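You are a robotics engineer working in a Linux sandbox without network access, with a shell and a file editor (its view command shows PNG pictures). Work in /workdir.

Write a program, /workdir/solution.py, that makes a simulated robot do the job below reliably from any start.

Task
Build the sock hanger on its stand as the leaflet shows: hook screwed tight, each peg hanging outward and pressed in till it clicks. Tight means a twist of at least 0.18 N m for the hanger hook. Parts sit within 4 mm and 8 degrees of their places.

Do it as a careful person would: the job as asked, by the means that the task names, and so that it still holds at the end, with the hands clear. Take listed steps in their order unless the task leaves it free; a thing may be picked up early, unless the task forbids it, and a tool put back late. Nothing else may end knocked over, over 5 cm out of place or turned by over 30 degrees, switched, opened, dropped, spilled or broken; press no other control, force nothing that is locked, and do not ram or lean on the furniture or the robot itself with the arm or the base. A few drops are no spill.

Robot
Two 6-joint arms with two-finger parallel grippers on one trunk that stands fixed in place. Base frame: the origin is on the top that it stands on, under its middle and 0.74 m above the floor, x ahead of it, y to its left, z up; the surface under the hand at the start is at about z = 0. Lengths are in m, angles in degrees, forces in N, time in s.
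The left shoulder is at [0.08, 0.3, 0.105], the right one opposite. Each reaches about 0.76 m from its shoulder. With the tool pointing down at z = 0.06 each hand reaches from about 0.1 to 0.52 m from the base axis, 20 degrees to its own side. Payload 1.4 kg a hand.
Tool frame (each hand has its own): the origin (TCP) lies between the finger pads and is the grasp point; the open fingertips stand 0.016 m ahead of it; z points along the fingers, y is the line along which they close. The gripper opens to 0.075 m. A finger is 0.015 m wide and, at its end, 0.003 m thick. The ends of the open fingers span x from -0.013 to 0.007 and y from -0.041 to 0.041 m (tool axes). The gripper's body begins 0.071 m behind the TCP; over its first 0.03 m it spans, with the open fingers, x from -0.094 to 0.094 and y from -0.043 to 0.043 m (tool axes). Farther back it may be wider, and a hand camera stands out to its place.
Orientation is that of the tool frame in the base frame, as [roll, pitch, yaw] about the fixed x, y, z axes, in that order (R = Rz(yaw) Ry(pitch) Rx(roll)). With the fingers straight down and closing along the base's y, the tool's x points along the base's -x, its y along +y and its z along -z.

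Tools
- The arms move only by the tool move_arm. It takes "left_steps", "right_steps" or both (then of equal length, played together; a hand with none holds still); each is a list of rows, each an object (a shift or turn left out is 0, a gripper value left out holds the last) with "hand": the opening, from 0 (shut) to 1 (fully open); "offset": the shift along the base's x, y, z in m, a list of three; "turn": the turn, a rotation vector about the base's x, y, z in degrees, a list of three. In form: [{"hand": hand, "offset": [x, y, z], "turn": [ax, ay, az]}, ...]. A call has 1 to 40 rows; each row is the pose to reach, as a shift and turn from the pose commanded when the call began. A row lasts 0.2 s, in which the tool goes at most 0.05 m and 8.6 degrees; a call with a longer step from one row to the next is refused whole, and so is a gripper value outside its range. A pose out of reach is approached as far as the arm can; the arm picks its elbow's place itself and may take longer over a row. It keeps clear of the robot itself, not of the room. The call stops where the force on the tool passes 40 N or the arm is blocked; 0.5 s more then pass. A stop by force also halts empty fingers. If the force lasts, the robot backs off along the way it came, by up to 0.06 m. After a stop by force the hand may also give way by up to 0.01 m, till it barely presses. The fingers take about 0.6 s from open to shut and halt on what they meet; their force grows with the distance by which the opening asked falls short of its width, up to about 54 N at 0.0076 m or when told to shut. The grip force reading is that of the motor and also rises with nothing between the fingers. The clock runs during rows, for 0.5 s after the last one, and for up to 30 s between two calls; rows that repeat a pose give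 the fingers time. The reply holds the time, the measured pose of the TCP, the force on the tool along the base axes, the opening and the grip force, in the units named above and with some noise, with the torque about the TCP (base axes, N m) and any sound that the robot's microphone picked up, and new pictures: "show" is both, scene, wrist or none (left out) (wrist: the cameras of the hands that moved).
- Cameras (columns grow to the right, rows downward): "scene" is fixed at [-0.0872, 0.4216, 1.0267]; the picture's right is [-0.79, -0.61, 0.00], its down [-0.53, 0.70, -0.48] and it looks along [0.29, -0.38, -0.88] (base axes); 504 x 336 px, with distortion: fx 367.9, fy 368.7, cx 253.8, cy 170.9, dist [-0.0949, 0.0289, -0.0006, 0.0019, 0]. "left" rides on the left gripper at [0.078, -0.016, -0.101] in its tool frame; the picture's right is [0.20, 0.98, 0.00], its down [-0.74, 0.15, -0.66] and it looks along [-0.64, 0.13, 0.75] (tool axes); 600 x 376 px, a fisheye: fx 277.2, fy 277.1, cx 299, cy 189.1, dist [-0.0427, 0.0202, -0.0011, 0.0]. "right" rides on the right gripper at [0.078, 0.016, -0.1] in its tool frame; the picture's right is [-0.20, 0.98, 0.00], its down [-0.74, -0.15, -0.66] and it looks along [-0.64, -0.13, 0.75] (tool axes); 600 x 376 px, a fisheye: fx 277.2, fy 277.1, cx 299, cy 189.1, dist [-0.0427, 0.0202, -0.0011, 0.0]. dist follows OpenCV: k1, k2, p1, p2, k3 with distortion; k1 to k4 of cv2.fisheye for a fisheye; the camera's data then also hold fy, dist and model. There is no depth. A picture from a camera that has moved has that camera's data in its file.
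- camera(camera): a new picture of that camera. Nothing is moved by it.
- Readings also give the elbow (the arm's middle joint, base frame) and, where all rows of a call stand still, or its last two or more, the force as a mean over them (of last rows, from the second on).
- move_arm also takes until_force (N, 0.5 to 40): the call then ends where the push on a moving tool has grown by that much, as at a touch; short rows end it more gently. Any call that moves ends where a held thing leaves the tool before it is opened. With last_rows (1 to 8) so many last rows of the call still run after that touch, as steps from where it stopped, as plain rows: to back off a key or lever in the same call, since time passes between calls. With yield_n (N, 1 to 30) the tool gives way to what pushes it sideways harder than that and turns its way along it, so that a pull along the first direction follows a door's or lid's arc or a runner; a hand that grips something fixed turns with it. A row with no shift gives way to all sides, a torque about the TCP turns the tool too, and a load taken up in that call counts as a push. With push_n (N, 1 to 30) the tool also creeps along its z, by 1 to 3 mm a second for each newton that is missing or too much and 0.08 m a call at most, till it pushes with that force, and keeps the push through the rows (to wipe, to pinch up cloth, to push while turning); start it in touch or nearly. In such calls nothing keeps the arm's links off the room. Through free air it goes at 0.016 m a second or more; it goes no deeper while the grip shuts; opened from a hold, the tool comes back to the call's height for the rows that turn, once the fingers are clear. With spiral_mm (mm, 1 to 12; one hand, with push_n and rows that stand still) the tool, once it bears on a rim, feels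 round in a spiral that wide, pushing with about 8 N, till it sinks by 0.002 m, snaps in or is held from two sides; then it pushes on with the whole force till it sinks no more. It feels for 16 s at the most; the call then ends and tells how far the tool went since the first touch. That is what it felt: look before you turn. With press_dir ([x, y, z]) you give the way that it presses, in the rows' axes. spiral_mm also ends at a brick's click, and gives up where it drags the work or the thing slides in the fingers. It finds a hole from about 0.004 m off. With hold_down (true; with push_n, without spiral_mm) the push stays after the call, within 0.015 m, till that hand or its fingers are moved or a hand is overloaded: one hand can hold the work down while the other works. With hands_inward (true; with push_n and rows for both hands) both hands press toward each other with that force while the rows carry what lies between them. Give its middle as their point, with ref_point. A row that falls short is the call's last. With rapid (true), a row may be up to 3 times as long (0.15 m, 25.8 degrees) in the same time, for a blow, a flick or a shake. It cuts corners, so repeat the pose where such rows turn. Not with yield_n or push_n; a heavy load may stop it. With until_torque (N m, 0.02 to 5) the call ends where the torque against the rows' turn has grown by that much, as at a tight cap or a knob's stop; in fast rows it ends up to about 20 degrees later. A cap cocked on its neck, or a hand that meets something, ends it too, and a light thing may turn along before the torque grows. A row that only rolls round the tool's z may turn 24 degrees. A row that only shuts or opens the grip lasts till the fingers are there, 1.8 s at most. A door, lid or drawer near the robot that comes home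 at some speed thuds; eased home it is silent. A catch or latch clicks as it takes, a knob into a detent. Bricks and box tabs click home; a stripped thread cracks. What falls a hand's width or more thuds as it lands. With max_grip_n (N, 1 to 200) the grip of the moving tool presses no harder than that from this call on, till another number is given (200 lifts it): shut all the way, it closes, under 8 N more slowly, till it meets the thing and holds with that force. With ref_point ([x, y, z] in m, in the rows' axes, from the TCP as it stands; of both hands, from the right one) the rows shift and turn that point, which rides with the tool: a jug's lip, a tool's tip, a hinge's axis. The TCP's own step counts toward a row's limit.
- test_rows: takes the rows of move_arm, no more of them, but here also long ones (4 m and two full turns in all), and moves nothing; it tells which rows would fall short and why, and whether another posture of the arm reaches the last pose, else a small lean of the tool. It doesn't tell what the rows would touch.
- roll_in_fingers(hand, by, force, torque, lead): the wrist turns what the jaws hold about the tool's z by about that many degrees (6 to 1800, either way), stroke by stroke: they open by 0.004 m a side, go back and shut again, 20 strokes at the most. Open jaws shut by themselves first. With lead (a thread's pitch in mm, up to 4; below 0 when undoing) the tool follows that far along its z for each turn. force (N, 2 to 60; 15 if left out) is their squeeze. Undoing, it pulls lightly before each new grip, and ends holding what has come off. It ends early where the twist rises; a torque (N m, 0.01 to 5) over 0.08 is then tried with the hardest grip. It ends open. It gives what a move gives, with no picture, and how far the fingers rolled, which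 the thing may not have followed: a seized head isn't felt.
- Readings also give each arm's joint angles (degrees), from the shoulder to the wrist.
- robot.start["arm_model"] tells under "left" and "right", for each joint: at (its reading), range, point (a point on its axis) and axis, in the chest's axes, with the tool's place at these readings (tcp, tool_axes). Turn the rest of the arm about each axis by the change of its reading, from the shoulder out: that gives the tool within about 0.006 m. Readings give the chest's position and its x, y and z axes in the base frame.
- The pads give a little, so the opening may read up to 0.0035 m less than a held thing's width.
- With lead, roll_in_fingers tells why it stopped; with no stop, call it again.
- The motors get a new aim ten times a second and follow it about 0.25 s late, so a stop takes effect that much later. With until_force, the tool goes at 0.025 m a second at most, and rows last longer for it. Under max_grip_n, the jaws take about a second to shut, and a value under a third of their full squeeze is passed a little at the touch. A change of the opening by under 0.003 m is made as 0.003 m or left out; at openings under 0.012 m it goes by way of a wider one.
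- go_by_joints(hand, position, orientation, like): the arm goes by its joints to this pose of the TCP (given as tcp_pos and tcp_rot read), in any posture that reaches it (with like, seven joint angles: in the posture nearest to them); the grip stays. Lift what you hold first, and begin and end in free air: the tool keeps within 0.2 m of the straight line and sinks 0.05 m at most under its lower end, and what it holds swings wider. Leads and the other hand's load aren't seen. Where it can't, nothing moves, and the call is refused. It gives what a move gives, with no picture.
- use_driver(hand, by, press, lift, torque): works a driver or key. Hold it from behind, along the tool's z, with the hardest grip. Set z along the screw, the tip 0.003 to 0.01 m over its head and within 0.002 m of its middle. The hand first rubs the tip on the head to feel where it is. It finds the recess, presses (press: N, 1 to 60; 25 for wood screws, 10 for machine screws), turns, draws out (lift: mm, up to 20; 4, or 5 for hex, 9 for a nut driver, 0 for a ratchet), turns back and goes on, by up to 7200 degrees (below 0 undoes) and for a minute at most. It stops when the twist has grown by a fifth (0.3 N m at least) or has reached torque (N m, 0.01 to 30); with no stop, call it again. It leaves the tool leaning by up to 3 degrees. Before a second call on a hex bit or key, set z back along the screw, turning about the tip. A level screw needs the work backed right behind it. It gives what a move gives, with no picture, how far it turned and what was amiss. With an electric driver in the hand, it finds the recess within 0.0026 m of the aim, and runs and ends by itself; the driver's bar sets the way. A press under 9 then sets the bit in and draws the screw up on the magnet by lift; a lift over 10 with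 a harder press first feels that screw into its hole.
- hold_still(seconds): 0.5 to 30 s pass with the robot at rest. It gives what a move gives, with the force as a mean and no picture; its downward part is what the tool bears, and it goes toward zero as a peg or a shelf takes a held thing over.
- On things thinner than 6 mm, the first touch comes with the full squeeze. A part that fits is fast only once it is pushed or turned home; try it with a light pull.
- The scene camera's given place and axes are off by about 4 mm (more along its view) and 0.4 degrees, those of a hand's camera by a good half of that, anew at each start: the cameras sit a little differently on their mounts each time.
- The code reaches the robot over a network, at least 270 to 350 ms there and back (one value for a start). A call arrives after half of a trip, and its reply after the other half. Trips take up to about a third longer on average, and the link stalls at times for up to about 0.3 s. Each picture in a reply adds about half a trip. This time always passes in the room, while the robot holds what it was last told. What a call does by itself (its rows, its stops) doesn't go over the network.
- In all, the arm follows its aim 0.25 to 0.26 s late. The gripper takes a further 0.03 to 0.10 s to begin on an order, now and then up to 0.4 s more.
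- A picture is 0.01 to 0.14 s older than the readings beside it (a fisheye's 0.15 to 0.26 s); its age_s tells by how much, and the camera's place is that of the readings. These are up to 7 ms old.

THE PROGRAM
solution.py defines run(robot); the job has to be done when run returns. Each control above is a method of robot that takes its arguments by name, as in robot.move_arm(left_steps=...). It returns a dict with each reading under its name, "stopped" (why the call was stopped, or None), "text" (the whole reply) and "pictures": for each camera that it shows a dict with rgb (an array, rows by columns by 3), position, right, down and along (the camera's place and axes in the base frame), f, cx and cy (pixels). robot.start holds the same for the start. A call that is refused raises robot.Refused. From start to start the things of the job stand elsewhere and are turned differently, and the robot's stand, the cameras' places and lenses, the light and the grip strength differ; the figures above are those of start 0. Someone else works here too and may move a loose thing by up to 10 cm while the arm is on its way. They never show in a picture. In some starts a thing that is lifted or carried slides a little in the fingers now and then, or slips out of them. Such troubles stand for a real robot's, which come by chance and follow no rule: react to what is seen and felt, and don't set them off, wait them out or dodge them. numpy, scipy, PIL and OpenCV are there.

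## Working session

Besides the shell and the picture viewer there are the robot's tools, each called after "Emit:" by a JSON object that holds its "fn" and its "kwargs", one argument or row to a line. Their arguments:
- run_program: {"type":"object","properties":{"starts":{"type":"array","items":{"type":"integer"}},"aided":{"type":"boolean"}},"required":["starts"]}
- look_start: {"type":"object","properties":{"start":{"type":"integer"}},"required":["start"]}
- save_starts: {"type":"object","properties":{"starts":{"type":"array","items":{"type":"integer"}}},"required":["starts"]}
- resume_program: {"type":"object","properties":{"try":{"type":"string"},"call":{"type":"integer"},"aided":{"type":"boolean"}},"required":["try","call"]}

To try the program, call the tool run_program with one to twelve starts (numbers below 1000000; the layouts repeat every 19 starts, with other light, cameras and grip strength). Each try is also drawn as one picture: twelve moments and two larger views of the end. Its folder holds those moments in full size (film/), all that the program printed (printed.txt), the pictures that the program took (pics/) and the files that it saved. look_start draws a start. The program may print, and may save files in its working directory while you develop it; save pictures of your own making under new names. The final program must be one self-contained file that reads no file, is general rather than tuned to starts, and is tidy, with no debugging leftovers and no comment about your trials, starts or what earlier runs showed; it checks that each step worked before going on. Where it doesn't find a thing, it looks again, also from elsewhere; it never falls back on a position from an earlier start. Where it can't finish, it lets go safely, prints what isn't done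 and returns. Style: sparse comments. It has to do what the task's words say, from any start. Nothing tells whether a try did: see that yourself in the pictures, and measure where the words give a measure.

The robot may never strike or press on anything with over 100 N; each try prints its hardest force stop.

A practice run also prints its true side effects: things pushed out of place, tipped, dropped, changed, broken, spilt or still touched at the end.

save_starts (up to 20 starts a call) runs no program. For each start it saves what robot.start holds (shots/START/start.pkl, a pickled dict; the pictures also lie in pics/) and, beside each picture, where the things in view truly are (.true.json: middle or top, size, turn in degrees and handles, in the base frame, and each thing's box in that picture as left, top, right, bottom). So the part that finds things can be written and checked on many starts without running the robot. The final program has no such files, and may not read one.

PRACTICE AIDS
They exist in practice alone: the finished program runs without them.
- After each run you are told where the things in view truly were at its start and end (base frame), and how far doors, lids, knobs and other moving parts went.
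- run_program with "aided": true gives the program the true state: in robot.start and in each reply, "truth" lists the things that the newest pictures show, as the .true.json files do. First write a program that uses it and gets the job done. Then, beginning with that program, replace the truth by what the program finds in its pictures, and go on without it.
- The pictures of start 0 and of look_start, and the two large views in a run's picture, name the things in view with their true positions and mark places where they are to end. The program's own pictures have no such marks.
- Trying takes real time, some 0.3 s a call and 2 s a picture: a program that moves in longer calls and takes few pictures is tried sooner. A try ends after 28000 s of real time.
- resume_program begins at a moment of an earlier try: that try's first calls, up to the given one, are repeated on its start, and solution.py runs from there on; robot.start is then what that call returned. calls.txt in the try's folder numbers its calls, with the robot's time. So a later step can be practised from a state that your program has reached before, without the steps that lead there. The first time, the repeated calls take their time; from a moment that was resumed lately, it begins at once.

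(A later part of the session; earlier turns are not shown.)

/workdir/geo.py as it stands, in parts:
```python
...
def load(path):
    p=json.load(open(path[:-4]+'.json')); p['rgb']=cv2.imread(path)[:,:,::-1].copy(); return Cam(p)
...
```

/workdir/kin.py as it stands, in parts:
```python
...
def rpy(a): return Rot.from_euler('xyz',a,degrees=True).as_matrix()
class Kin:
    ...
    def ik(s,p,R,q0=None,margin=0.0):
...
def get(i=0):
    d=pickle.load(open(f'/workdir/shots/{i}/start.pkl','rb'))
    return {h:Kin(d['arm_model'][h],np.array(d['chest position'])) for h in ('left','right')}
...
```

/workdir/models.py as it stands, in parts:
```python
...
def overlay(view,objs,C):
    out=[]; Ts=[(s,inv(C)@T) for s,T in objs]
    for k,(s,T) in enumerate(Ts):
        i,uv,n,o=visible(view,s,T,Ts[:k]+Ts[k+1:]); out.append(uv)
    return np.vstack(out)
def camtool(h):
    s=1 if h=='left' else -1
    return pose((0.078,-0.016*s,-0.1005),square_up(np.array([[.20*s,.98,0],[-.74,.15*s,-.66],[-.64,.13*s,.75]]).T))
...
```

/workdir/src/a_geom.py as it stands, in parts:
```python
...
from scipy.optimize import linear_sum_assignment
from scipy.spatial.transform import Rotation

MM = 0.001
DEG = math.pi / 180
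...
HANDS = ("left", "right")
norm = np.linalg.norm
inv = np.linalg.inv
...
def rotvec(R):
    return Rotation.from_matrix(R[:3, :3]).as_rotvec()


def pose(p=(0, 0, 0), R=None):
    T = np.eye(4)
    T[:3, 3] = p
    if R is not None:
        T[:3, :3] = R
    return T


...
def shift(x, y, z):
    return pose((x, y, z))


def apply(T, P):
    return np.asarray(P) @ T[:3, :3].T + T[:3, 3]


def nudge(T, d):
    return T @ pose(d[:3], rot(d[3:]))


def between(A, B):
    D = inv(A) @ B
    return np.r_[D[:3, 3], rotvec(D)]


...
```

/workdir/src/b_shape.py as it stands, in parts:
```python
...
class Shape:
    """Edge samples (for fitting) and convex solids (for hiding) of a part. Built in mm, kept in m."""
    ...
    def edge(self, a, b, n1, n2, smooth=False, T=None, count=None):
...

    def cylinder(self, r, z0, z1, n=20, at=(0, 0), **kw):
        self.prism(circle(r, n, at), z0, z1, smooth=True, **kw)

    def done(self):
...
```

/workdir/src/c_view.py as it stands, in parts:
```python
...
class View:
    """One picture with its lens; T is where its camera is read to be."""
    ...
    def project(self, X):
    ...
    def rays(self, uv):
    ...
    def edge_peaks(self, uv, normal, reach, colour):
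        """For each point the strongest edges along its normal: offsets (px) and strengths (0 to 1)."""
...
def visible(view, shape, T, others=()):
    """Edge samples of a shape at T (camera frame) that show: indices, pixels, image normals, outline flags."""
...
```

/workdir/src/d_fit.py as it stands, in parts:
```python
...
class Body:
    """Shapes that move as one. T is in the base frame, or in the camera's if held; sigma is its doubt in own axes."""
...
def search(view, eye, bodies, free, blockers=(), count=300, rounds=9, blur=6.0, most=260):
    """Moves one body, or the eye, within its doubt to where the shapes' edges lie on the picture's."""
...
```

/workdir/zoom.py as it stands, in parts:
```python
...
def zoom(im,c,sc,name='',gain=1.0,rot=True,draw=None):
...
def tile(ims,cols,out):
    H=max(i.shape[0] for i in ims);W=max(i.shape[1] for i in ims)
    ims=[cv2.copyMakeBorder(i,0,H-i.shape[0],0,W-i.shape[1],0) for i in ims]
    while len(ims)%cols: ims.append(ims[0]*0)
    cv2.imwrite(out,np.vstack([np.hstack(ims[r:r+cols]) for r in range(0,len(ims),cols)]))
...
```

View /workdir/v/a.png

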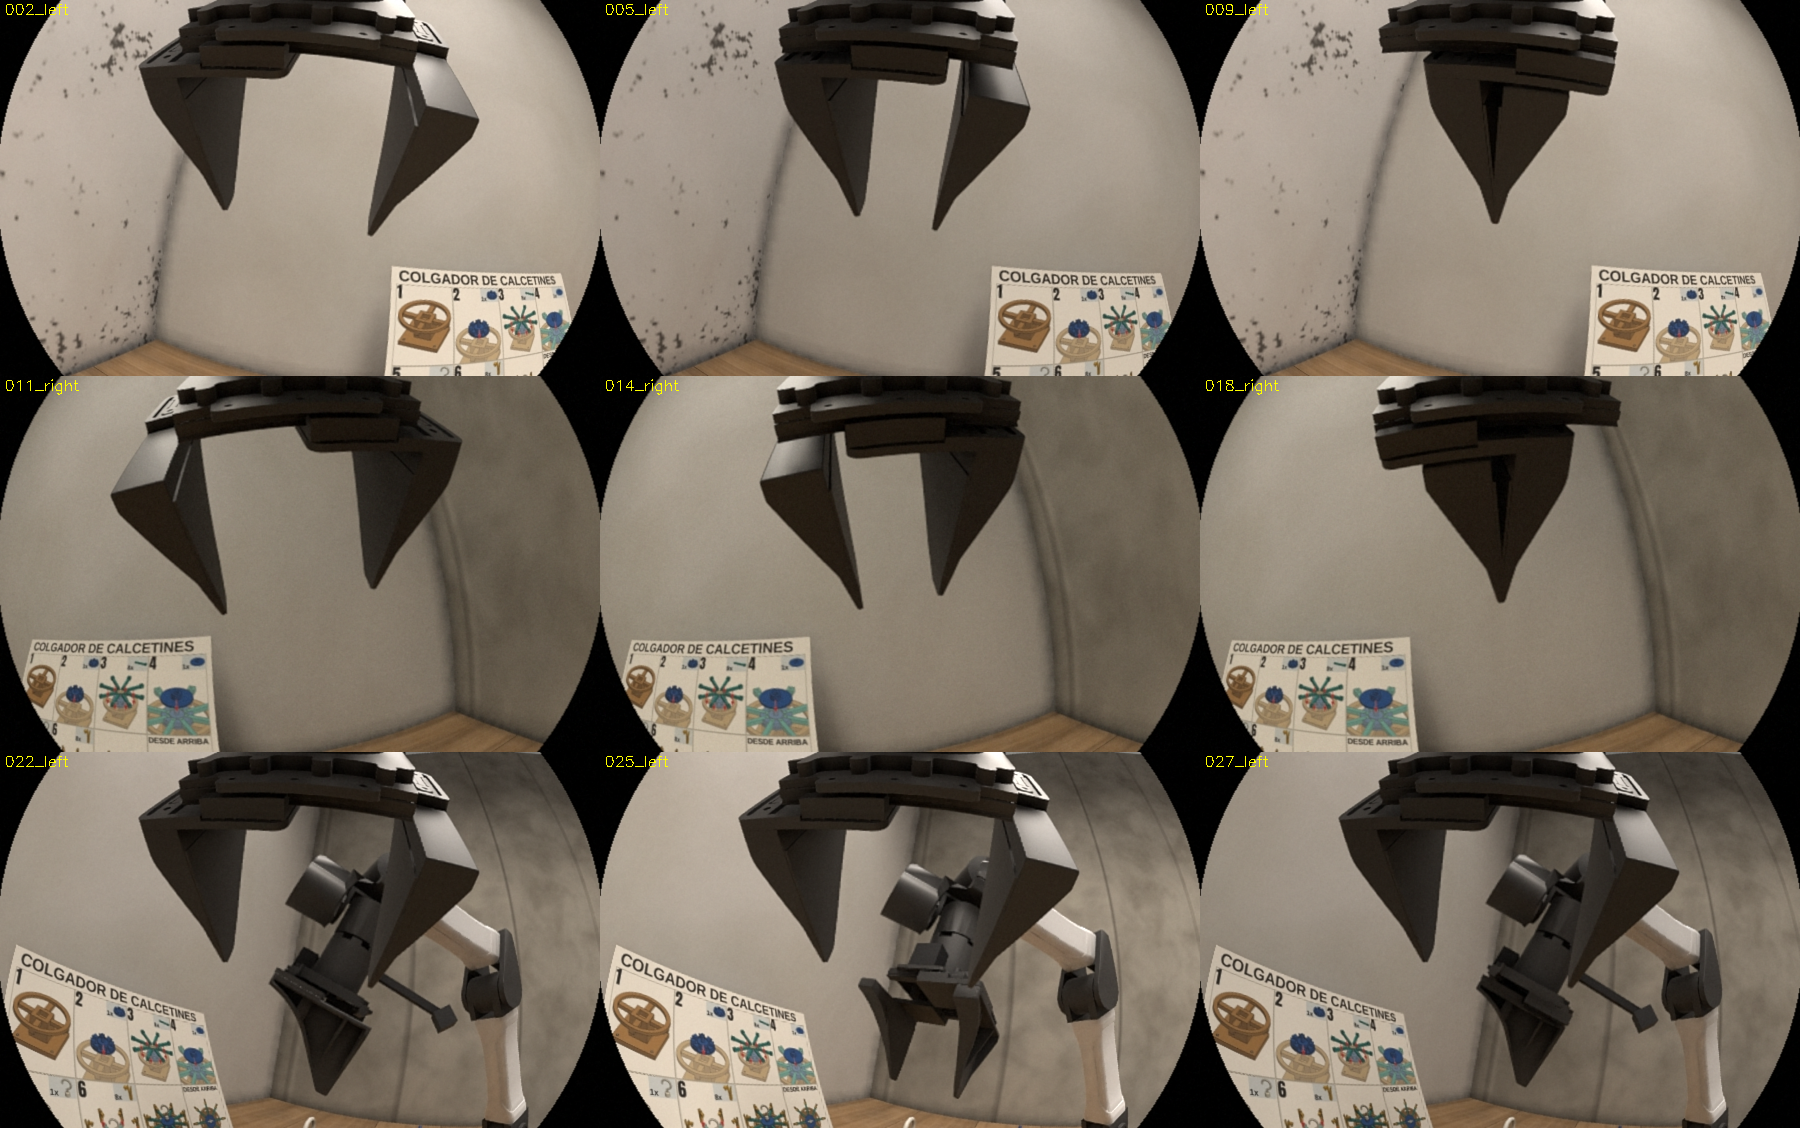

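```bash
cd /workdir; cat > t5.py <<'EOF'
import kin,pickle,numpy as np
np.set_printoptions(suppress=True,linewidth=200,precision=2,formatter={'float':lambda x:'%5.2f'%x})
LOG=pickle.load(open('runs/004_start0/log.pkl','rb')); K=kin.get(0)['left']
pc=pm=None
for h,p,R,r in LOG[19:]:
    qc=np.degrees(K.ik(p,R)[0]); qm=np.degrees(K.ik(np.array(r['left_tcp_pos']),kin.rpy(r['left_tcp_rot']))[0])
    if pc is not None: print('dcmd',qc-pc,'dq',qm-pm,'err',qm-qc)
    pc,pm=qc,qm
EOF
python3 t5.py | sed -n '1,18p;37,46p;55,80p'
```

```text
dcmd [-0.10  0.19 -0.27  0.08 -0.03 -0.09] dq [-0.00  0.15 -0.30  0.15 -0.00 -0.00] err [-0.18 -0.36  0.40 -0.14 -0.22 -0.08]
dcmd [-0.10  0.19 -0.27  0.08 -0.03 -0.09] dq [-0.04  0.40 -0.56  0.16  0.02  0.05] err [-0.12 -0.15  0.11 -0.06 -0.18  0.07]
dcmd [-0.10  0.19 -0.27  0.08 -0.03 -0.09] dq [-0.02  0.13 -0.20 -0.04 -0.00 -0.02] err [-0.05 -0.22  0.19 -0.18 -0.15  0.14]
dcmd [-0.10  0.20 -0.27  0.08 -0.03 -0.09] dq [ 0.00  0.00  0.00  0.00  0.00  0.00] err [ 0.05 -0.41  0.46 -0.26 -0.12  0.23]
dcmd [-0.10  0.20 -0.28  0.08 -0.03 -0.09] dq [-0.18  0.29 -0.22 -0.07 -0.06 -0.17] err [-0.04 -0.32  0.52 -0.40 -0.15  0.15]
dcmd [ 0.10 -0.20  0.28 -0.08  0.03  0.09] dq [ 0.05 -0.02  0.00  0.02 -0.02 -0.05] err [-0.09 -0.14  0.25 -0.31 -0.19  0.01]
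dcmd [ 0.10 -0.20  0.27 -0.08  0.03  0.09] dq [-0.00 -0.01  0.03 -0.03 -0.00 -0.00] err [-0.18  0.05  0.00 -0.25 -0.22 -0.08]
dcmd [ 0.10 -0.19  0.27 -0.08  0.03  0.09] dq [ 0.19  0.04  0.29  0.07  0.06  0.18] err [-0.09  0.28  0.02 -0.10 -0.20  0.01]
dcmd [ 0.10 -0.19  0.27 -0.08  0.03  0.09] dq [ 0.01 -0.19  0.32 -0.12  0.00  0.01] err [-0.17  0.28  0.07 -0.15 -0.22 -0.07]
dcmd [ 0.10 -0.19  0.27 -0.08  0.03  0.09] dq [ 0.08 -0.02 -0.09  0.11  0.02  0.08] err [-0.19  0.45 -0.29  0.03 -0.23 -0.08]
dcmd [ 0.10 -0.19  0.27 -0.07  0.03  0.09] dq [ 0.10 -0.29  0.30 -0.00  0.03  0.10] err [-0.18  0.35 -0.26  0.11 -0.23 -0.08]
dcmd [ 0.10 -0.19  0.27 -0.07  0.03  0.09] dq [ 0.03 -0.07  0.32 -0.15  0.01  0.02] err [-0.25  0.47 -0.21  0.03 -0.25 -0.15]
dcmd [ 0.10 -0.19  0.26 -0.07  0.03  0.09] dq [ 0.08 -0.29  0.19  0.00 -0.04  0.17] err [-0.28  0.37 -0.28  0.11 -0.33 -0.07]
dcmd [ 0.10 -0.19  0.26 -0.07  0.03  0.09] dq [ 0.13 -0.23  0.50 -0.16  0.01  0.03] err [-0.24  0.33 -0.05  0.02 -0.35 -0.13]
dcmd [-0.10  0.19 -0.26  0.07 -0.03 -0.09] dq [ 0.08  0.05 -0.27  0.12  0.03  0.07] err [-0.06  0.19 -0.06  0.06 -0.29  0.03]
dcmd [-0.10  0.19 -0.26  0.07 -0.03 -0.09] dq [-0.08 -0.02 -0.15 -0.03 -0.02 -0.07] err [-0.04 -0.02  0.05 -0.04 -0.28  0.05]
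dcmd [-0.10  0.19 -0.27  0.07 -0.03 -0.09] dq [-0.04  0.07 -0.16 -0.02  0.02  0.05] err [ 0.01 -0.14  0.16 -0.13 -0.23  0.20]
dcmd [-0.10  0.19 -0.27  0.07 -0.03 -0.09] dq [-0.05  0.20 -0.47  0.17 -0.01 -0.05] err [ 0.06 -0.14 -0.04 -0.03 -0.22  0.24]
dcmd [ 0.00  0.05 -0.31  0.25  0.00  0.00] dq [-0.16  0.04  0.04 -0.08 -0.02 -0.06] err [-0.03  0.38  0.03 -0.12 -0.18  0.07]
dcmd [ 0.00  0.06 -0.31  0.25  0.00  0.00] dq [ 0.05 -0.04 -0.20  0.24  0.01  0.05] err [ 0.02  0.29  0.14 -0.13 -0.17  0.12]
dcmd [ 0.00  0.06 -0.31  0.26  0.00  0.00] dq [ 0.04 -0.05 -0.19  0.15  0.01  0.04] err [ 0.07  0.18  0.26 -0.24 -0.15  0.16]
dcmd [ 0.00  0.06 -0.31  0.26  0.00  0.00] dq [-0.07  0.09 -0.52  0.43 -0.02 -0.07] err [-0.01  0.21  0.05 -0.07 -0.18  0.09]
dcmd [ 0.00  0.06 -0.32  0.26  0.00  0.00] dq [-0.04 -0.04 -0.18  0.13 -0.01 -0.04] err [-0.05  0.11  0.19 -0.20 -0.19  0.05]
dcmd [-0.00 -0.06  0.32 -0.26 -0.00 -0.00] dq [ 0.07  0.06 -0.06  0.00  0.02  0.06] err [ 0.02  0.23 -0.19  0.06 -0.17  0.11]
dcmd [-0.00 -0.06  0.31 -0.26 -0.00 -0.00] dq [ 0.00 -0.02  0.50 -0.27 -0.00  0.00] err [ 0.02  0.26 -0.00  0.04 -0.17  0.12]
dcmd [-0.00 -0.06  0.31 -0.26 -0.00 -0.00] dq [-0.02  0.00 -0.00  0.00 -0.01 -0.02] err [-0.00  0.32 -0.32  0.30 -0.17  0.10]
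dcmd [-0.00 -0.06  0.31 -0.25 -0.00 -0.00] dq [-0.04 -0.37  1.12 -0.75 -0.01 -0.04] err [-0.04  0.00  0.49 -0.20 -0.19  0.06]
dcmd [-0.00 -0.05  0.31 -0.25 -0.00 -0.00] dq [ 0.00  0.02  0.07 -0.09  0.00  0.00] err [-0.04  0.07  0.26 -0.03 -0.19  0.06]
dcmd [-0.90  0.24  1.45 -2.06 -2.18  1.76] dq [-0.80  0.33  0.70 -1.31 -1.86  1.33] err [-0.01  0.15 -0.24  0.38  0.14 -0.34]
dcmd [ 1.66 -0.06 -3.18  2.90  5.39 -0.30] dq [ 1.35 -0.00 -3.01  2.41  5.08 -0.15] err [-0.32  0.21 -0.08 -0.12 -0.17 -0.19]
dcmd [ 0.05 -1.11  4.08 -1.02 -2.18 -1.90] dq [ 0.24 -1.32  4.50 -1.17 -1.93 -1.47] err [-0.13  0.00  0.34 -0.26  0.08  0.24]
dcmd [ 0.65  1.61 -4.05  2.05 -0.61  1.28] dq [ 0.75  1.66 -4.84  2.68 -0.67  0.71] err [-0.03  0.05 -0.46  0.36  0.02 -0.33]
dcmd [-3.10  1.03 -1.55  0.77 -1.10 -2.88] dq [-2.84  0.57 -0.52  0.03 -1.02 -2.34] err [ 0.23 -0.41  0.57 -0.37  0.10  0.22]
dcmd [ 0.77  0.21  1.09 -1.09 -0.15  3.47] dq [ 0.48  0.55  0.28 -0.57 -0.30  2.95] err [-0.06 -0.06 -0.23  0.15 -0.06 -0.30]
dcmd [ 1.32 -2.99  4.33 -2.94  1.58 -1.73] dq [ 1.32 -2.58  4.33 -3.01  1.48 -1.13] err [-0.05  0.34 -0.23  0.08 -0.16  0.29]
dcmd [-0.13  1.76 -1.83  2.34 -0.74 -0.63] dq [-0.10  0.89 -1.31  2.01 -0.41 -0.95] err [-0.02 -0.53  0.29 -0.25  0.18 -0.03]
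dcmd [-0.53  0.15 -0.75 -2.62 -0.66  2.34] dq [-0.30  0.93 -1.54 -1.82 -0.59  2.36] err [ 0.21  0.25 -0.50  0.55  0.24 -0.01]
dcmd [ 0.33 -3.19  4.88 -1.42 -1.18 -1.67] dq [ 0.09 -2.76  4.44 -1.28 -1.33 -1.52] err [-0.02  0.68 -0.95  0.69  0.10  0.14]
dcmd [ 0.50  2.13 -5.56  2.63  2.91  1.15] dq [ 0.18  1.23 -4.83  2.04  2.52  0.82] err [-0.34 -0.21 -0.22  0.11 -0.28 -0.19]
dcmd [-1.56 -0.94  2.66  0.24 -1.26  0.54] dq [-0.99 -0.14  2.26  0.46 -0.66  0.70] err [ 0.23  0.59 -0.62  0.33  0.32 -0.03]
dcmd [ 0.33  3.04 -5.20  2.06  0.30 -0.76] dq [ 0.15  2.38 -4.58  1.80 -0.12 -0.72] err [ 0.05 -0.07  0.01  0.06 -0.10  0.01]
dcmd [-0.96 -1.71  1.84 -0.58 -1.93  0.30] dq [-0.99 -1.05  1.58 -0.59 -1.60  0.30] err [ 0.02  0.59 -0.25  0.05  0.23  0.00]
dcmd [ 1.83  6.75 -10.00  6.62  1.70 -2.38] dq [ 1.64  5.78 -9.23  6.41  1.27 -2.35] err [-0.17 -0.38  0.52 -0.16 -0.20  0.03]
dcmd [-2.18 -6.28 10.94 -7.42 -1.63  1.96] dq [-1.76 -5.25  9.94 -7.02 -1.17  1.76] err [ 0.25  0.65 -0.49  0.24  0.25 -0.16]
dcmd [ 3.55 -1.74  2.66 -1.38  5.30  1.08] dq [ 3.33 -1.96  2.83 -1.39  4.89  1.17] err [ 0.03  0.43 -0.32  0.23 -0.16 -0.08]
dcmd [-0.84 -0.34  1.85 -0.45 -1.93  0.71] dq [-0.68 -0.66  2.30 -0.61 -1.74  0.70] err [ 0.19  0.11  0.13  0.07  0.03 -0.09]
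dcmd [-0.80 -1.81  2.45 -2.20 -1.29 -0.25] dq [-0.77 -1.60  2.10 -1.96 -0.98  0.10] err [ 0.22  0.32 -0.22  0.31  0.34  0.26]
dcmd [ 0.93  1.22 -4.45  1.81 -0.19 -2.24] dq [ 0.73  0.68 -4.09  1.49 -0.41 -2.26] err [ 0.03 -0.22  0.14 -0.00  0.12  0.24]
dcmd [-0.76  1.82 -2.45  2.20  0.56 -0.39] dq [-0.72  1.83 -2.28  1.86  0.41 -0.49] err [ 0.07 -0.21  0.31 -0.34 -0.04  0.14]
dcmd [-1.16 -0.17  1.73 -0.52 -0.64  1.09] dq [-0.94  0.14  1.51 -0.26 -0.50  1.02] err [ 0.29  0.11  0.09 -0.08  0.11  0.07]
dcmd [ 0.60 -0.36 -1.37  1.00 -2.76 -0.55] dq [ 0.39 -0.30 -1.22  0.96 -2.78 -0.30] err [ 0.09  0.18  0.24 -0.13  0.09  0.32]
dcmd [ 2.01 -0.98  4.41 -3.44  4.61  1.99] dq [ 2.08 -0.60  3.97 -3.13  4.44  1.70] err [ 0.16  0.55 -0.19  0.19 -0.08  0.03]
dcmd [-2.13  2.52 -6.19  2.21 -3.33 -2.45] dq [-2.12  1.73 -5.48  1.75 -3.12 -2.31] err [ 0.17 -0.23  0.52 -0.27  0.13  0.17]
```

```bash
cd /workdir; P=runs/004_start0/pics; python3 - <<'EOF'
from zoom import *
P='runs/004_start0/pics/'
ims=[]
for f,c in (('002_left',(110,120,470,376)),('005_left',(110,120,470,376)),('011_right',(130,120,490,376)),('014_right',(130,120,490,376))):
    im=cv2.imread(P+f+'.png'); im=(255*(im/255.)**0.55).astype(np.uint8); ims.append(zoom(im,c,2.4,f))
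for f,c in (('022_left',(200,20,360,170)),('027_left',(200,20,360,170))):
    im=cv2.imread(P+f+'.png'); im=(255*(im/255.)**0.55).astype(np.uint8); ims.append(zoom(im,c,4,f))
tile(ims,2,'v/a.png')
EOF
```

```text
(no output)
```

View /workdir/v/a.png

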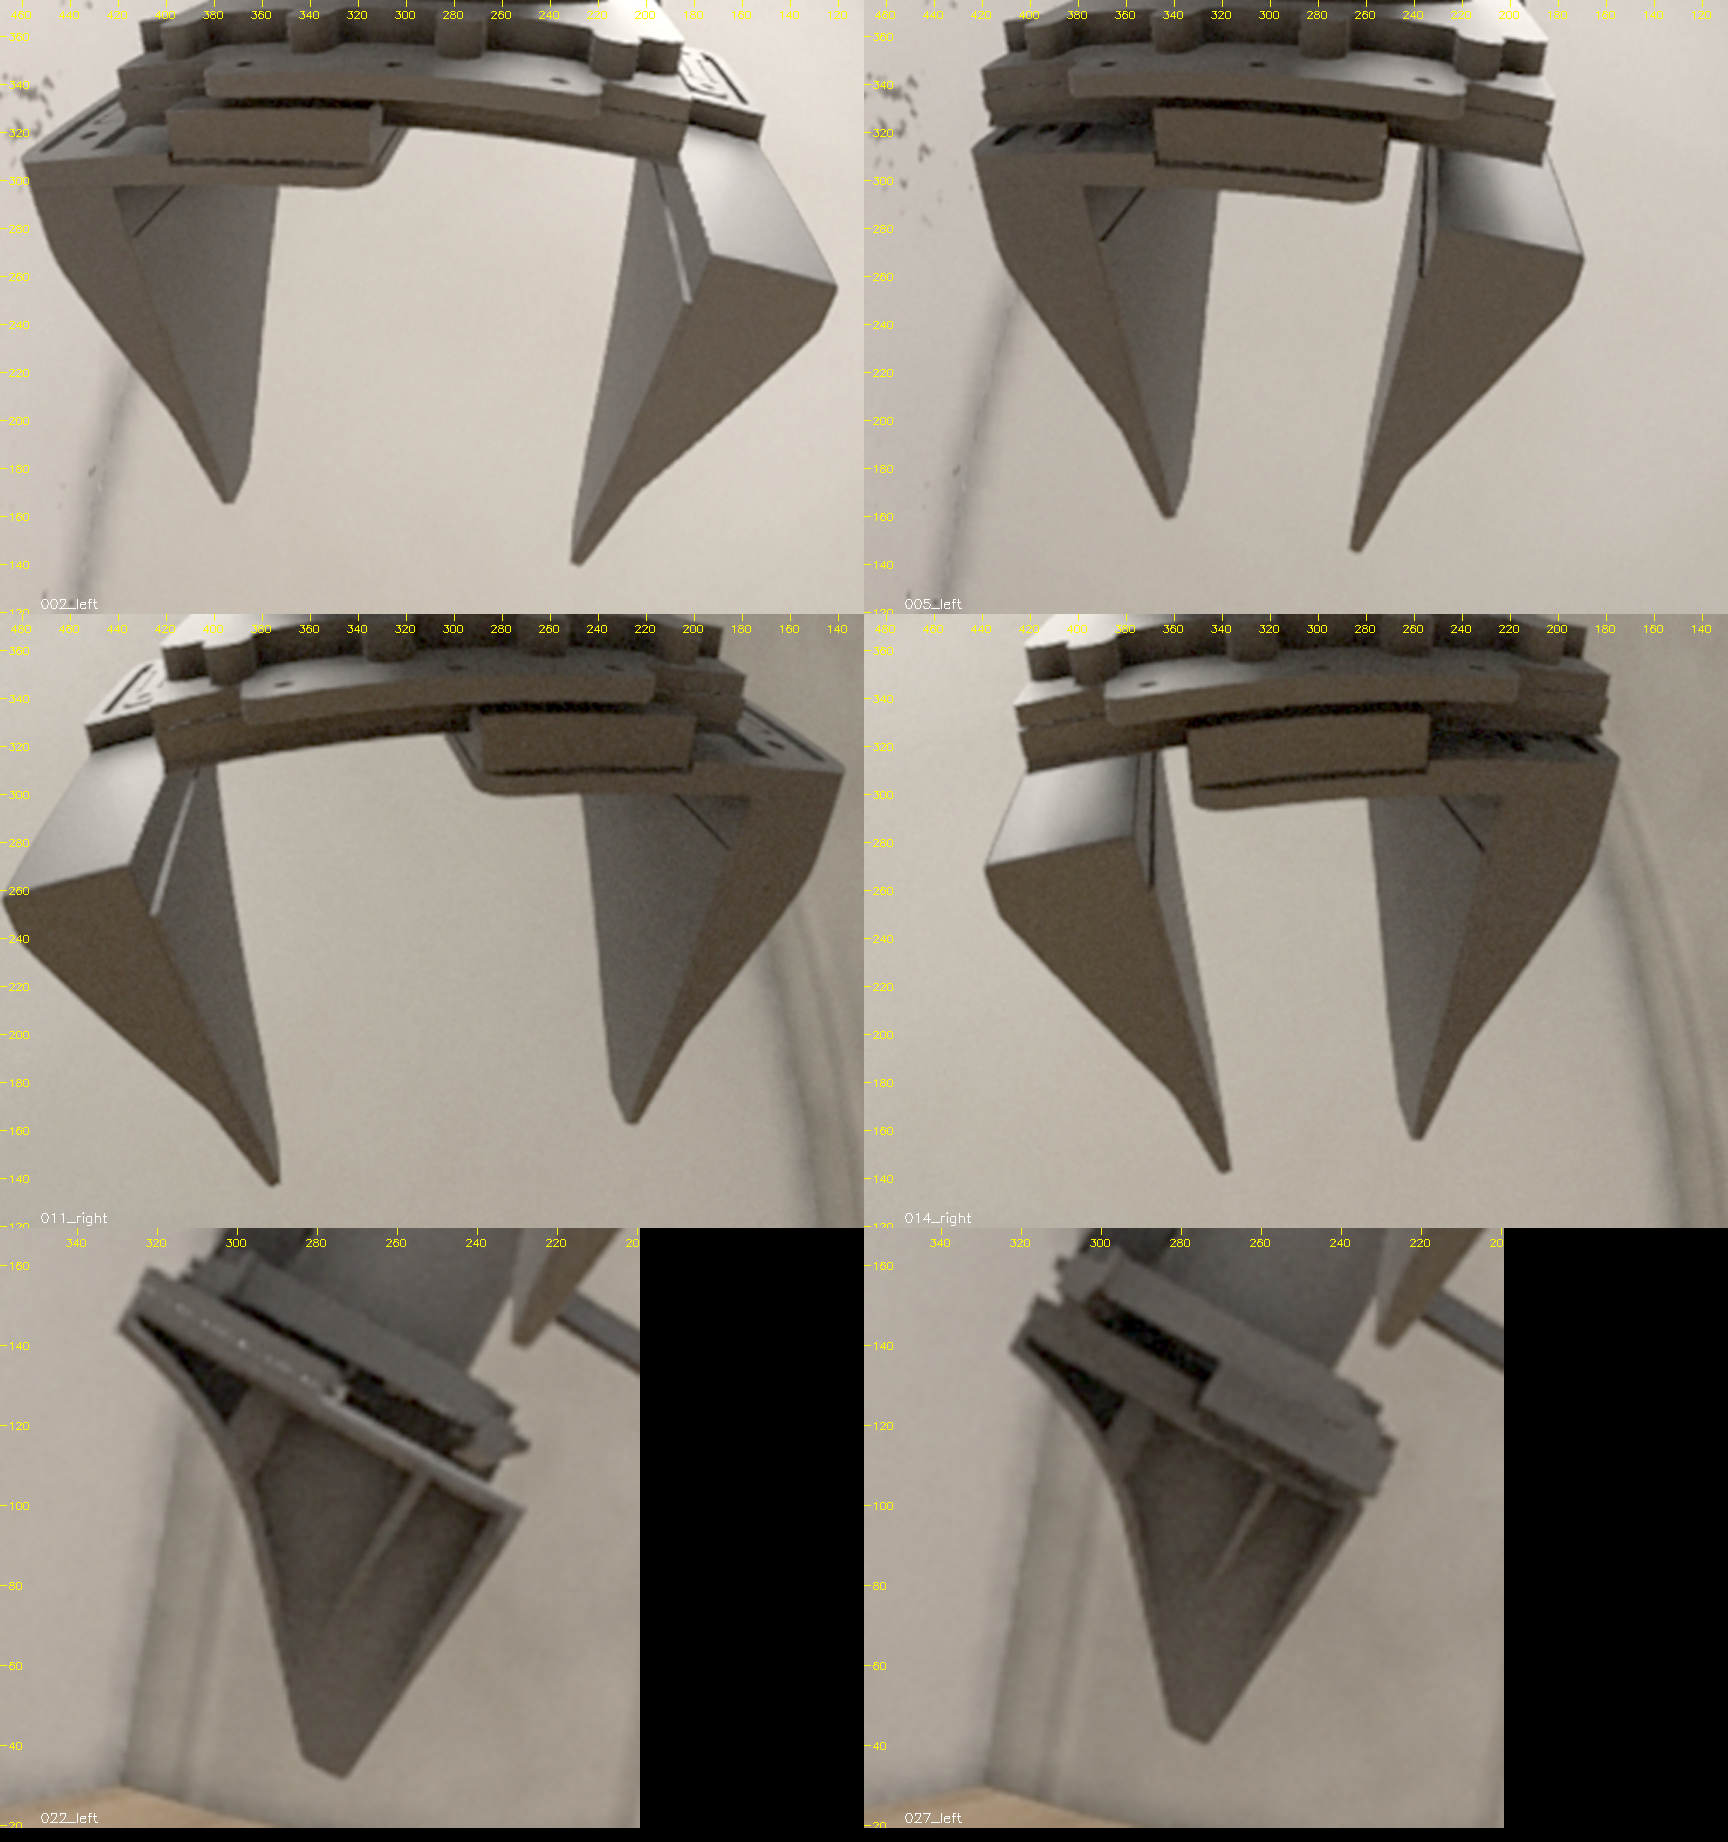

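```bash
cd /workdir; cat > t6.py <<'EOF'
from models import *
import pickle,kin
np.set_printoptions(suppress=True,linewidth=200,precision=1)
LOG=pickle.load(open('runs/004_start0/log.pkl','rb'))
def get(i):
    h,_,_,r=LOG[i]; v=View(r['pictures'][h]); return v,inv(pose(r[h+'_tcp_pos'],kin.rpy(r[h+'_tcp_rot'])))@v.T,r[h+'_grip_width']
for i in (1,2,3,4,5,6,8,10,13): v,M,w=get(i); print(w,M[:3,3]*1000,rotvec(inv(camtool(LOG[i][0]))@M)/DEG)
a,b=get(1),get(3)
def tri(obs):
    A=np.zeros((3,3));B=np.zeros(3);L=[]
    for (v,M,w),(X,Y),sg in obs:
        d=M[:3,:3]@v.rays([470-.5-X/2.4,376-.5-Y/2.4])[0]; o=M[:3,3].copy(); o[1]-=sg*w/2; o[1]*=sg; d[1]*=sg
        Q=np.eye(3)-np.outer(d,d); A+=Q; B+=Q@o; L.append((Q,o))
    x=np.linalg.solve(A,B); return x*1000,[round(norm(Q@(x-o))*1000,1) for Q,o in L]
for n,o in dict(A=[(a,(583,563),-1),(b,(497,551),-1),(a,(223,501),1),(b,(300,516),1)],A2=[(a,(572,562),-1),(b,(487,550),-1),(a,(233,502),1),(b,(310,517),1)],
  B=[(a,(637,493),-1),(b,(540,474),-1),(a,(178,413),1),(b,(257,427),1)],C=[(a,(820,329),-1),(b,(707,304),-1),(a,(55,257),1),(b,(136,258),1)],
  D=[(a,(838,287),-1),(b,(720,258),-1)],D2=[(a,(22,157),1),(b,(108,151),1)],E=[(a,(710,253),-1),(b,(573,229),-1)],F=[(a,(249,465),1),(b,(324,483),1)],
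  G=[(a,(690,302),-1),(b,(559,277),-1),(a,(134,237),1),(b,(237,241),1)],H=[(a,(114,186),1),(b,(219,186),1)],blk=[(a,(377,181),1),(b,(518,198),1)],blk2=[(a,(168,111),1),(b,(291,108),1)]).items(): print(n,*tri(o))
for n,p,q in (('body1',(686,156),(682,163)),('body2',(118,70),(118,70))): pass
# far edge of inner face, on y=0
for (v,M,w),pts,sg in ((a,[(249,465),(263,330),(279,187)],1),(b,[(324,483),(340,330),(355,192)],1),(a,[(637,160),(605,350)],-1)):
    for X,Y in pts:
        d=M[:3,:3]@v.rays([470-.5-X/2.4,376-.5-Y/2.4])[0]; print((M[:3,3]+d*(sg*w/2-M[1,3])/d[1])*1000)
EOF
python3 t6.py
```

```text
0.0749 [  78.1  -15.3 -100.6] [-0.   0.  -0.1]
0.0562 [  78.1  -15.4 -100.5] [-0.   0.1 -0.1]
0.0382 [  78.1  -15.3 -100.5] [-0.   0.1 -0.1]
0.023 [  78.1  -15.5 -100.6] [-0.   0.2 -0.1]
0.0112 [  78.1  -15.4 -100.6] [-0.   0.1 -0.1]
0.0 [  78.1  -15.4 -100.6] [-0.   0.1 -0.1]
0.0749 [ 77.4  15.8 -99.2] [-0.  -0.2  0.2]
0.0382 [ 77.8  15.7 -99.3] [-0.  -0.1  0.2]
0.0 [ 78.   15.6 -99.2] [-0.  -0.1  0.2]
A [12.5 -1.7  0.7] [np.float64(1.7), np.float64(0.6), np.float64(0.6), np.float64(1.7)]
A2 [12.2 -3.6  1.1] [np.float64(1.8), np.float64(0.7), np.float64(0.6), np.float64(1.8)]
B [ 11.9   2.6 -21.8] [np.float64(2.0), np.float64(0.6), np.float64(1.1), np.float64(2.2)]
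C [  6.9  20.6 -52.7] [np.float64(1.6), np.float64(1.4), np.float64(1.6), np.float64(1.6)]
D [  2.9  21.7 -59.3] [np.float64(0.0), np.float64(0.0)]
D2 [  1.   27.  -66.8] [np.float64(0.1), np.float64(0.1)]
E [  3.1   1.8 -59.7] [np.float64(0.1), np.float64(0.1)]
F [-7.1  2.4 14.8] [np.float64(0.6), np.float64(0.6)]
G [ 12.   -0.1 -57.8] [np.float64(1.6), np.float64(0.5), np.float64(0.6), np.float64(1.6)]
H [  2.    8.3 -61. ] [np.float64(0.1), np.float64(0.1)]
blk [  1.1 -32.6 -62. ] [np.float64(0.2), np.float64(0.2)]
blk2 [  0.8  -3.2 -72.4] [np.float64(0.1), np.float64(0.1)]
[-4.  37.4  9.6]
[-23.2  37.4 -13. ]
[-41.4  37.4 -38.3]
[-1.2 19.1  7.6]
[-20.5  19.1 -17.6]
[-36.2  19.1 -40.8]
[-60.5 -37.4 -45.3]
[-46.7 -37.4  -1. ]
```

```bash
cd /workdir; python3 - <<'EOF'
s=open('src/b_shape.py').read()
s=s.replace('''    def cylinder(self''','''    def loft(self, sections, edges=True):
        """Joins outlines with the same number of corners, each listed round the same way."""
        sections = np.array(sections, float)
        for k, (lo, hi) in enumerate(zip(sections, sections[1:])):
            V = np.vstack([lo, hi])
            planes = np.unique(ConvexHull(V).equations.round(6), axis=0)
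            self.solids.append((planes[:, :3], -planes[:, 3] * MM))
            self.corners.append(V * MM)
            side = np.cross(np.roll(hi, -1, 0) - lo, np.roll(lo, -1, 0) - hi)
            centres = (lo + hi + np.roll(lo + hi, -1, 0)) / 4
            side *= (np.sign(((centres - V.mean(0)) * side).sum(1)) / norm(side, axis=1))[:, None]
            end = (lo.mean(0) - hi.mean(0)) / norm(lo.mean(0) - hi.mean(0))
            for i in range(len(lo) if edges else 0):
                self.edge(lo[i], hi[i], side[i - 1], side[i])
                if k == 0:
                    self.edge(lo[i - 1], lo[i], side[i - 1], end)

    def cylinder(self''')
open('src/b_shape.py','w').write(s)
s=open('src/a_geom.py').read()
s=s.replace("from scipy.spatial.transform","from scipy.spatial import ConvexHull\nfrom scipy.spatial.transform")
open('src/a_geom.py','w').write(s)
EOF
cat > t7.py <<'EOF'
from models import *
from zoom import zoom,tile
import pickle,kin
np.set_printoptions(suppress=True,linewidth=200,precision=2)
def m_finger(p,sg):
    s=Shape(None,1.5)
    sec=lambda xa,xb,g,t,z,tb:[(xa,sg*g,z),(xa,sg*t,z),(xb,sg*tb,z),(xb,0,z)]
    s.loft([sec(p['xa0'],p['xb0'],0,p['t0'],p['z0'],p['t0']),sec(p['xa1'],p['xb1'],p['g1'],p['t1'],p['z1'],p['t0']),sec(p['xa2'],p['xb2'],p['g2'],p['t2'],p['z2'],p['t1'])])
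    return s.done()
F=dict(xa0=3.,xb0=-7.,t0=2.,z0=16.,xa1=3.,xb1=-19.,g1=0.,t1=5.5,z1=-6.,xa2=3.,xb2=-46.,g2=1.5,t2=21.,z2=-50.)
LOG=pickle.load(open('runs/004_start0/log.pkl','rb')); obs=[]
for i in (1,2,3,4,5,8,9,10,11,12):
    h,_,_,r=LOG[i]; v=View(r['pictures'][h]); obs.append((v,inv(pose(r[h+'_tcp_pos'],kin.rpy(r[h+'_tcp_rot'])))@v.T,r[h+'_grip_width'],h,0 if h=='left' else 1))
ncam=2
for k in range(1,19):
    r=pickle.load(open(f'shots/{k}/start.pkl','rb'))
    for h in HANDS:
        v=View(r['pictures'][h]); obs.append((v,inv(pose(r[h+'_tcp_pos'],kin.rpy(r[h+'_tcp_rot'])))@v.T,r[h+'_grip_width'],h,ncam)); ncam+=1
U=np.array([MM,MM,MM,DEG,DEG,DEG]); off=np.zeros((ncam,6)); keys=[k for k in F if k not in ('z2',)]
for v,M,w,h,c in obs:
    e=Body([],M,(2,2,2,.3,.3,.3)); B=[Body(m_finger(F,sg),shift(0,sg*w/2,0)) for sg in (1,-1)]
    search(v,e,B,e,blur=4,count=150); 
    if not off[c].any(): off[c]=e.off()
for reach in (5,4,4,3,3,2,2,2):
    S={sg:m_finger(F,sg) for sg in (1,-1)}; dP={}
    for k in keys:
        for sg in S:
            for e in (.004,-.004):
                s=m_finger(dict(F,**{k:F[k]+e}),sg)
                if len(s.P)==len(S[sg].P): dP[k,sg]=(s.P-S[sg].P)/e; break
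    N=6*ncam+len(keys); O=[]
    for v,M,w,h,c in obs:
        Ts=[(S[sg],inv(nudge(M,off[c]))@shift(0,sg*w/2,0)) for sg in S]
        for j,sg in enumerate(S):
            s,T=Ts[j]; i,uv,nr,ol=visible(v,s,T,[Ts[1-j]]); m=ol&(uv[:,1]<280); i,uv,nr=i[m],uv[m],nr[m]
            o,st=v.edge_peaks(uv,nr,reach,None); X=apply(T,s.P[i])
            sl=np.stack([((v.project(X+e)-uv)*nr).sum(1) for e in 1e-6*np.eye(3)],1)/1e-6; l=sl@T[:3,:3]
            O.append((np.r_[6*c+np.arange(6),6*ncam+np.arange(len(keys))],np.c_[-sl,-np.cross(X,sl),np.stack([(l*dP[k,sg][i]).sum(1) for k in keys],1)],o,st))
    stiff=np.r_[np.tile(1/(U*[1.5,1.5,1.5,.2,.2,.2])**2,ncam),np.full(len(keys),1/2.**2)]; cur=np.r_[off.ravel(),np.zeros(len(keys))]; x=np.zeros(N)
    for width in np.geomspace(.7*reach,max(.6,.25*reach),4):
        H=np.diag(stiff); g=-stiff*(cur+x); sc=[]
        for cols,J,o,st in O:
            r=o-(J@x[cols])[:,None]; w=st/(1+(r/width)**2)**2; pk=np.argmax(w,1)[:,None]; r,w=(np.take_along_axis(a,pk,1)[:,0] for a in (r,w))
            H[np.ix_(cols,cols)]+=J.T@(J*w[:,None]); g[cols]+=J.T@(w*r); sc.append(np.mean(1/(1+(r/.5)**4)))
        x+=np.linalg.solve(H,g)
    off+=x[:6*ncam].reshape(-1,6)
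    for q,k in enumerate(keys): F[k]+=x[6*ncam+q]
    print(reach,np.mean(sc),np.min(sc))
print({k:round(float(v),2) for k,v in F.items()}); print((off/U)[:2]); print((off/U).mean(0),(off/U).std(0))
print('read mount spread',np.std([between(camtool(h),M)/U for v,M,w,h,c in obs[10:]],0),np.mean([between(camtool(h),M)/U for v,M,w,h,c in obs[10:]],0))
print('true mount spread',np.std([between(camtool(h),nudge(M,off[c]))/U for v,M,w,h,c in obs[10:]],0))
ims=[]
for v,M,w,h,c in (obs[0],obs[8],obs[15],obs[30]):
    ims.append(zoom((255*(v.rgb[:,:,::-1]/255.)**.6),(110,120,490,330),2,draw=[(overlay(v,[(m_finger(F,sg),shift(0,sg*w/2,0)) for sg in (1,-1)],nudge(M,off[c])),(0,0,255))]))
tile(ims,2,'v/a.png')
EOF
python3 t7.py
```

```text
5 0.6927542622913162 0.4277599748589098
4 0.7845046842453405 0.45243353454915247
4 0.7898222462105468 0.48433536539671984
3 0.7990032473349437 0.47125368402645346
3 0.8063020853740734 0.5007374916688403
2 0.8202401385938929 0.5974513292443777
2 0.82400910887058 0.6156942181994021
2 0.8231422052674258 0.6086506487651134
{'xa0': 6.84, 'xb0': -5.0, 't0': 2.7, 'z0': 14.76, 'xa1': 7.34, 'xb1': -26.62, 'g1': 0.66, 't1': 7.28, 'z1': -12.75, 'xa2': 7.3, 'xb2': -39.71, 'g2': 3.08, 't2': 22.83, 'z2': -50.0}
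[[-1.91 -1.48 -5.42  0.21 -0.09 -0.27]
 [-0.12 -0.56 -3.   -0.07 -0.12 -0.04]]
[-0.03  0.04  0.04 -0.    0.01  0.01] [1.23 1.4  2.88 0.08 0.08 0.14]
read mount spread [0.84 0.63 0.54 0.08 0.14 0.17] [ 0.23 -0.32 -0.28  0.05 -0.   -0.  ]
true mount spread [1.21 1.25 2.68 0.1  0.18 0.2 ]
```

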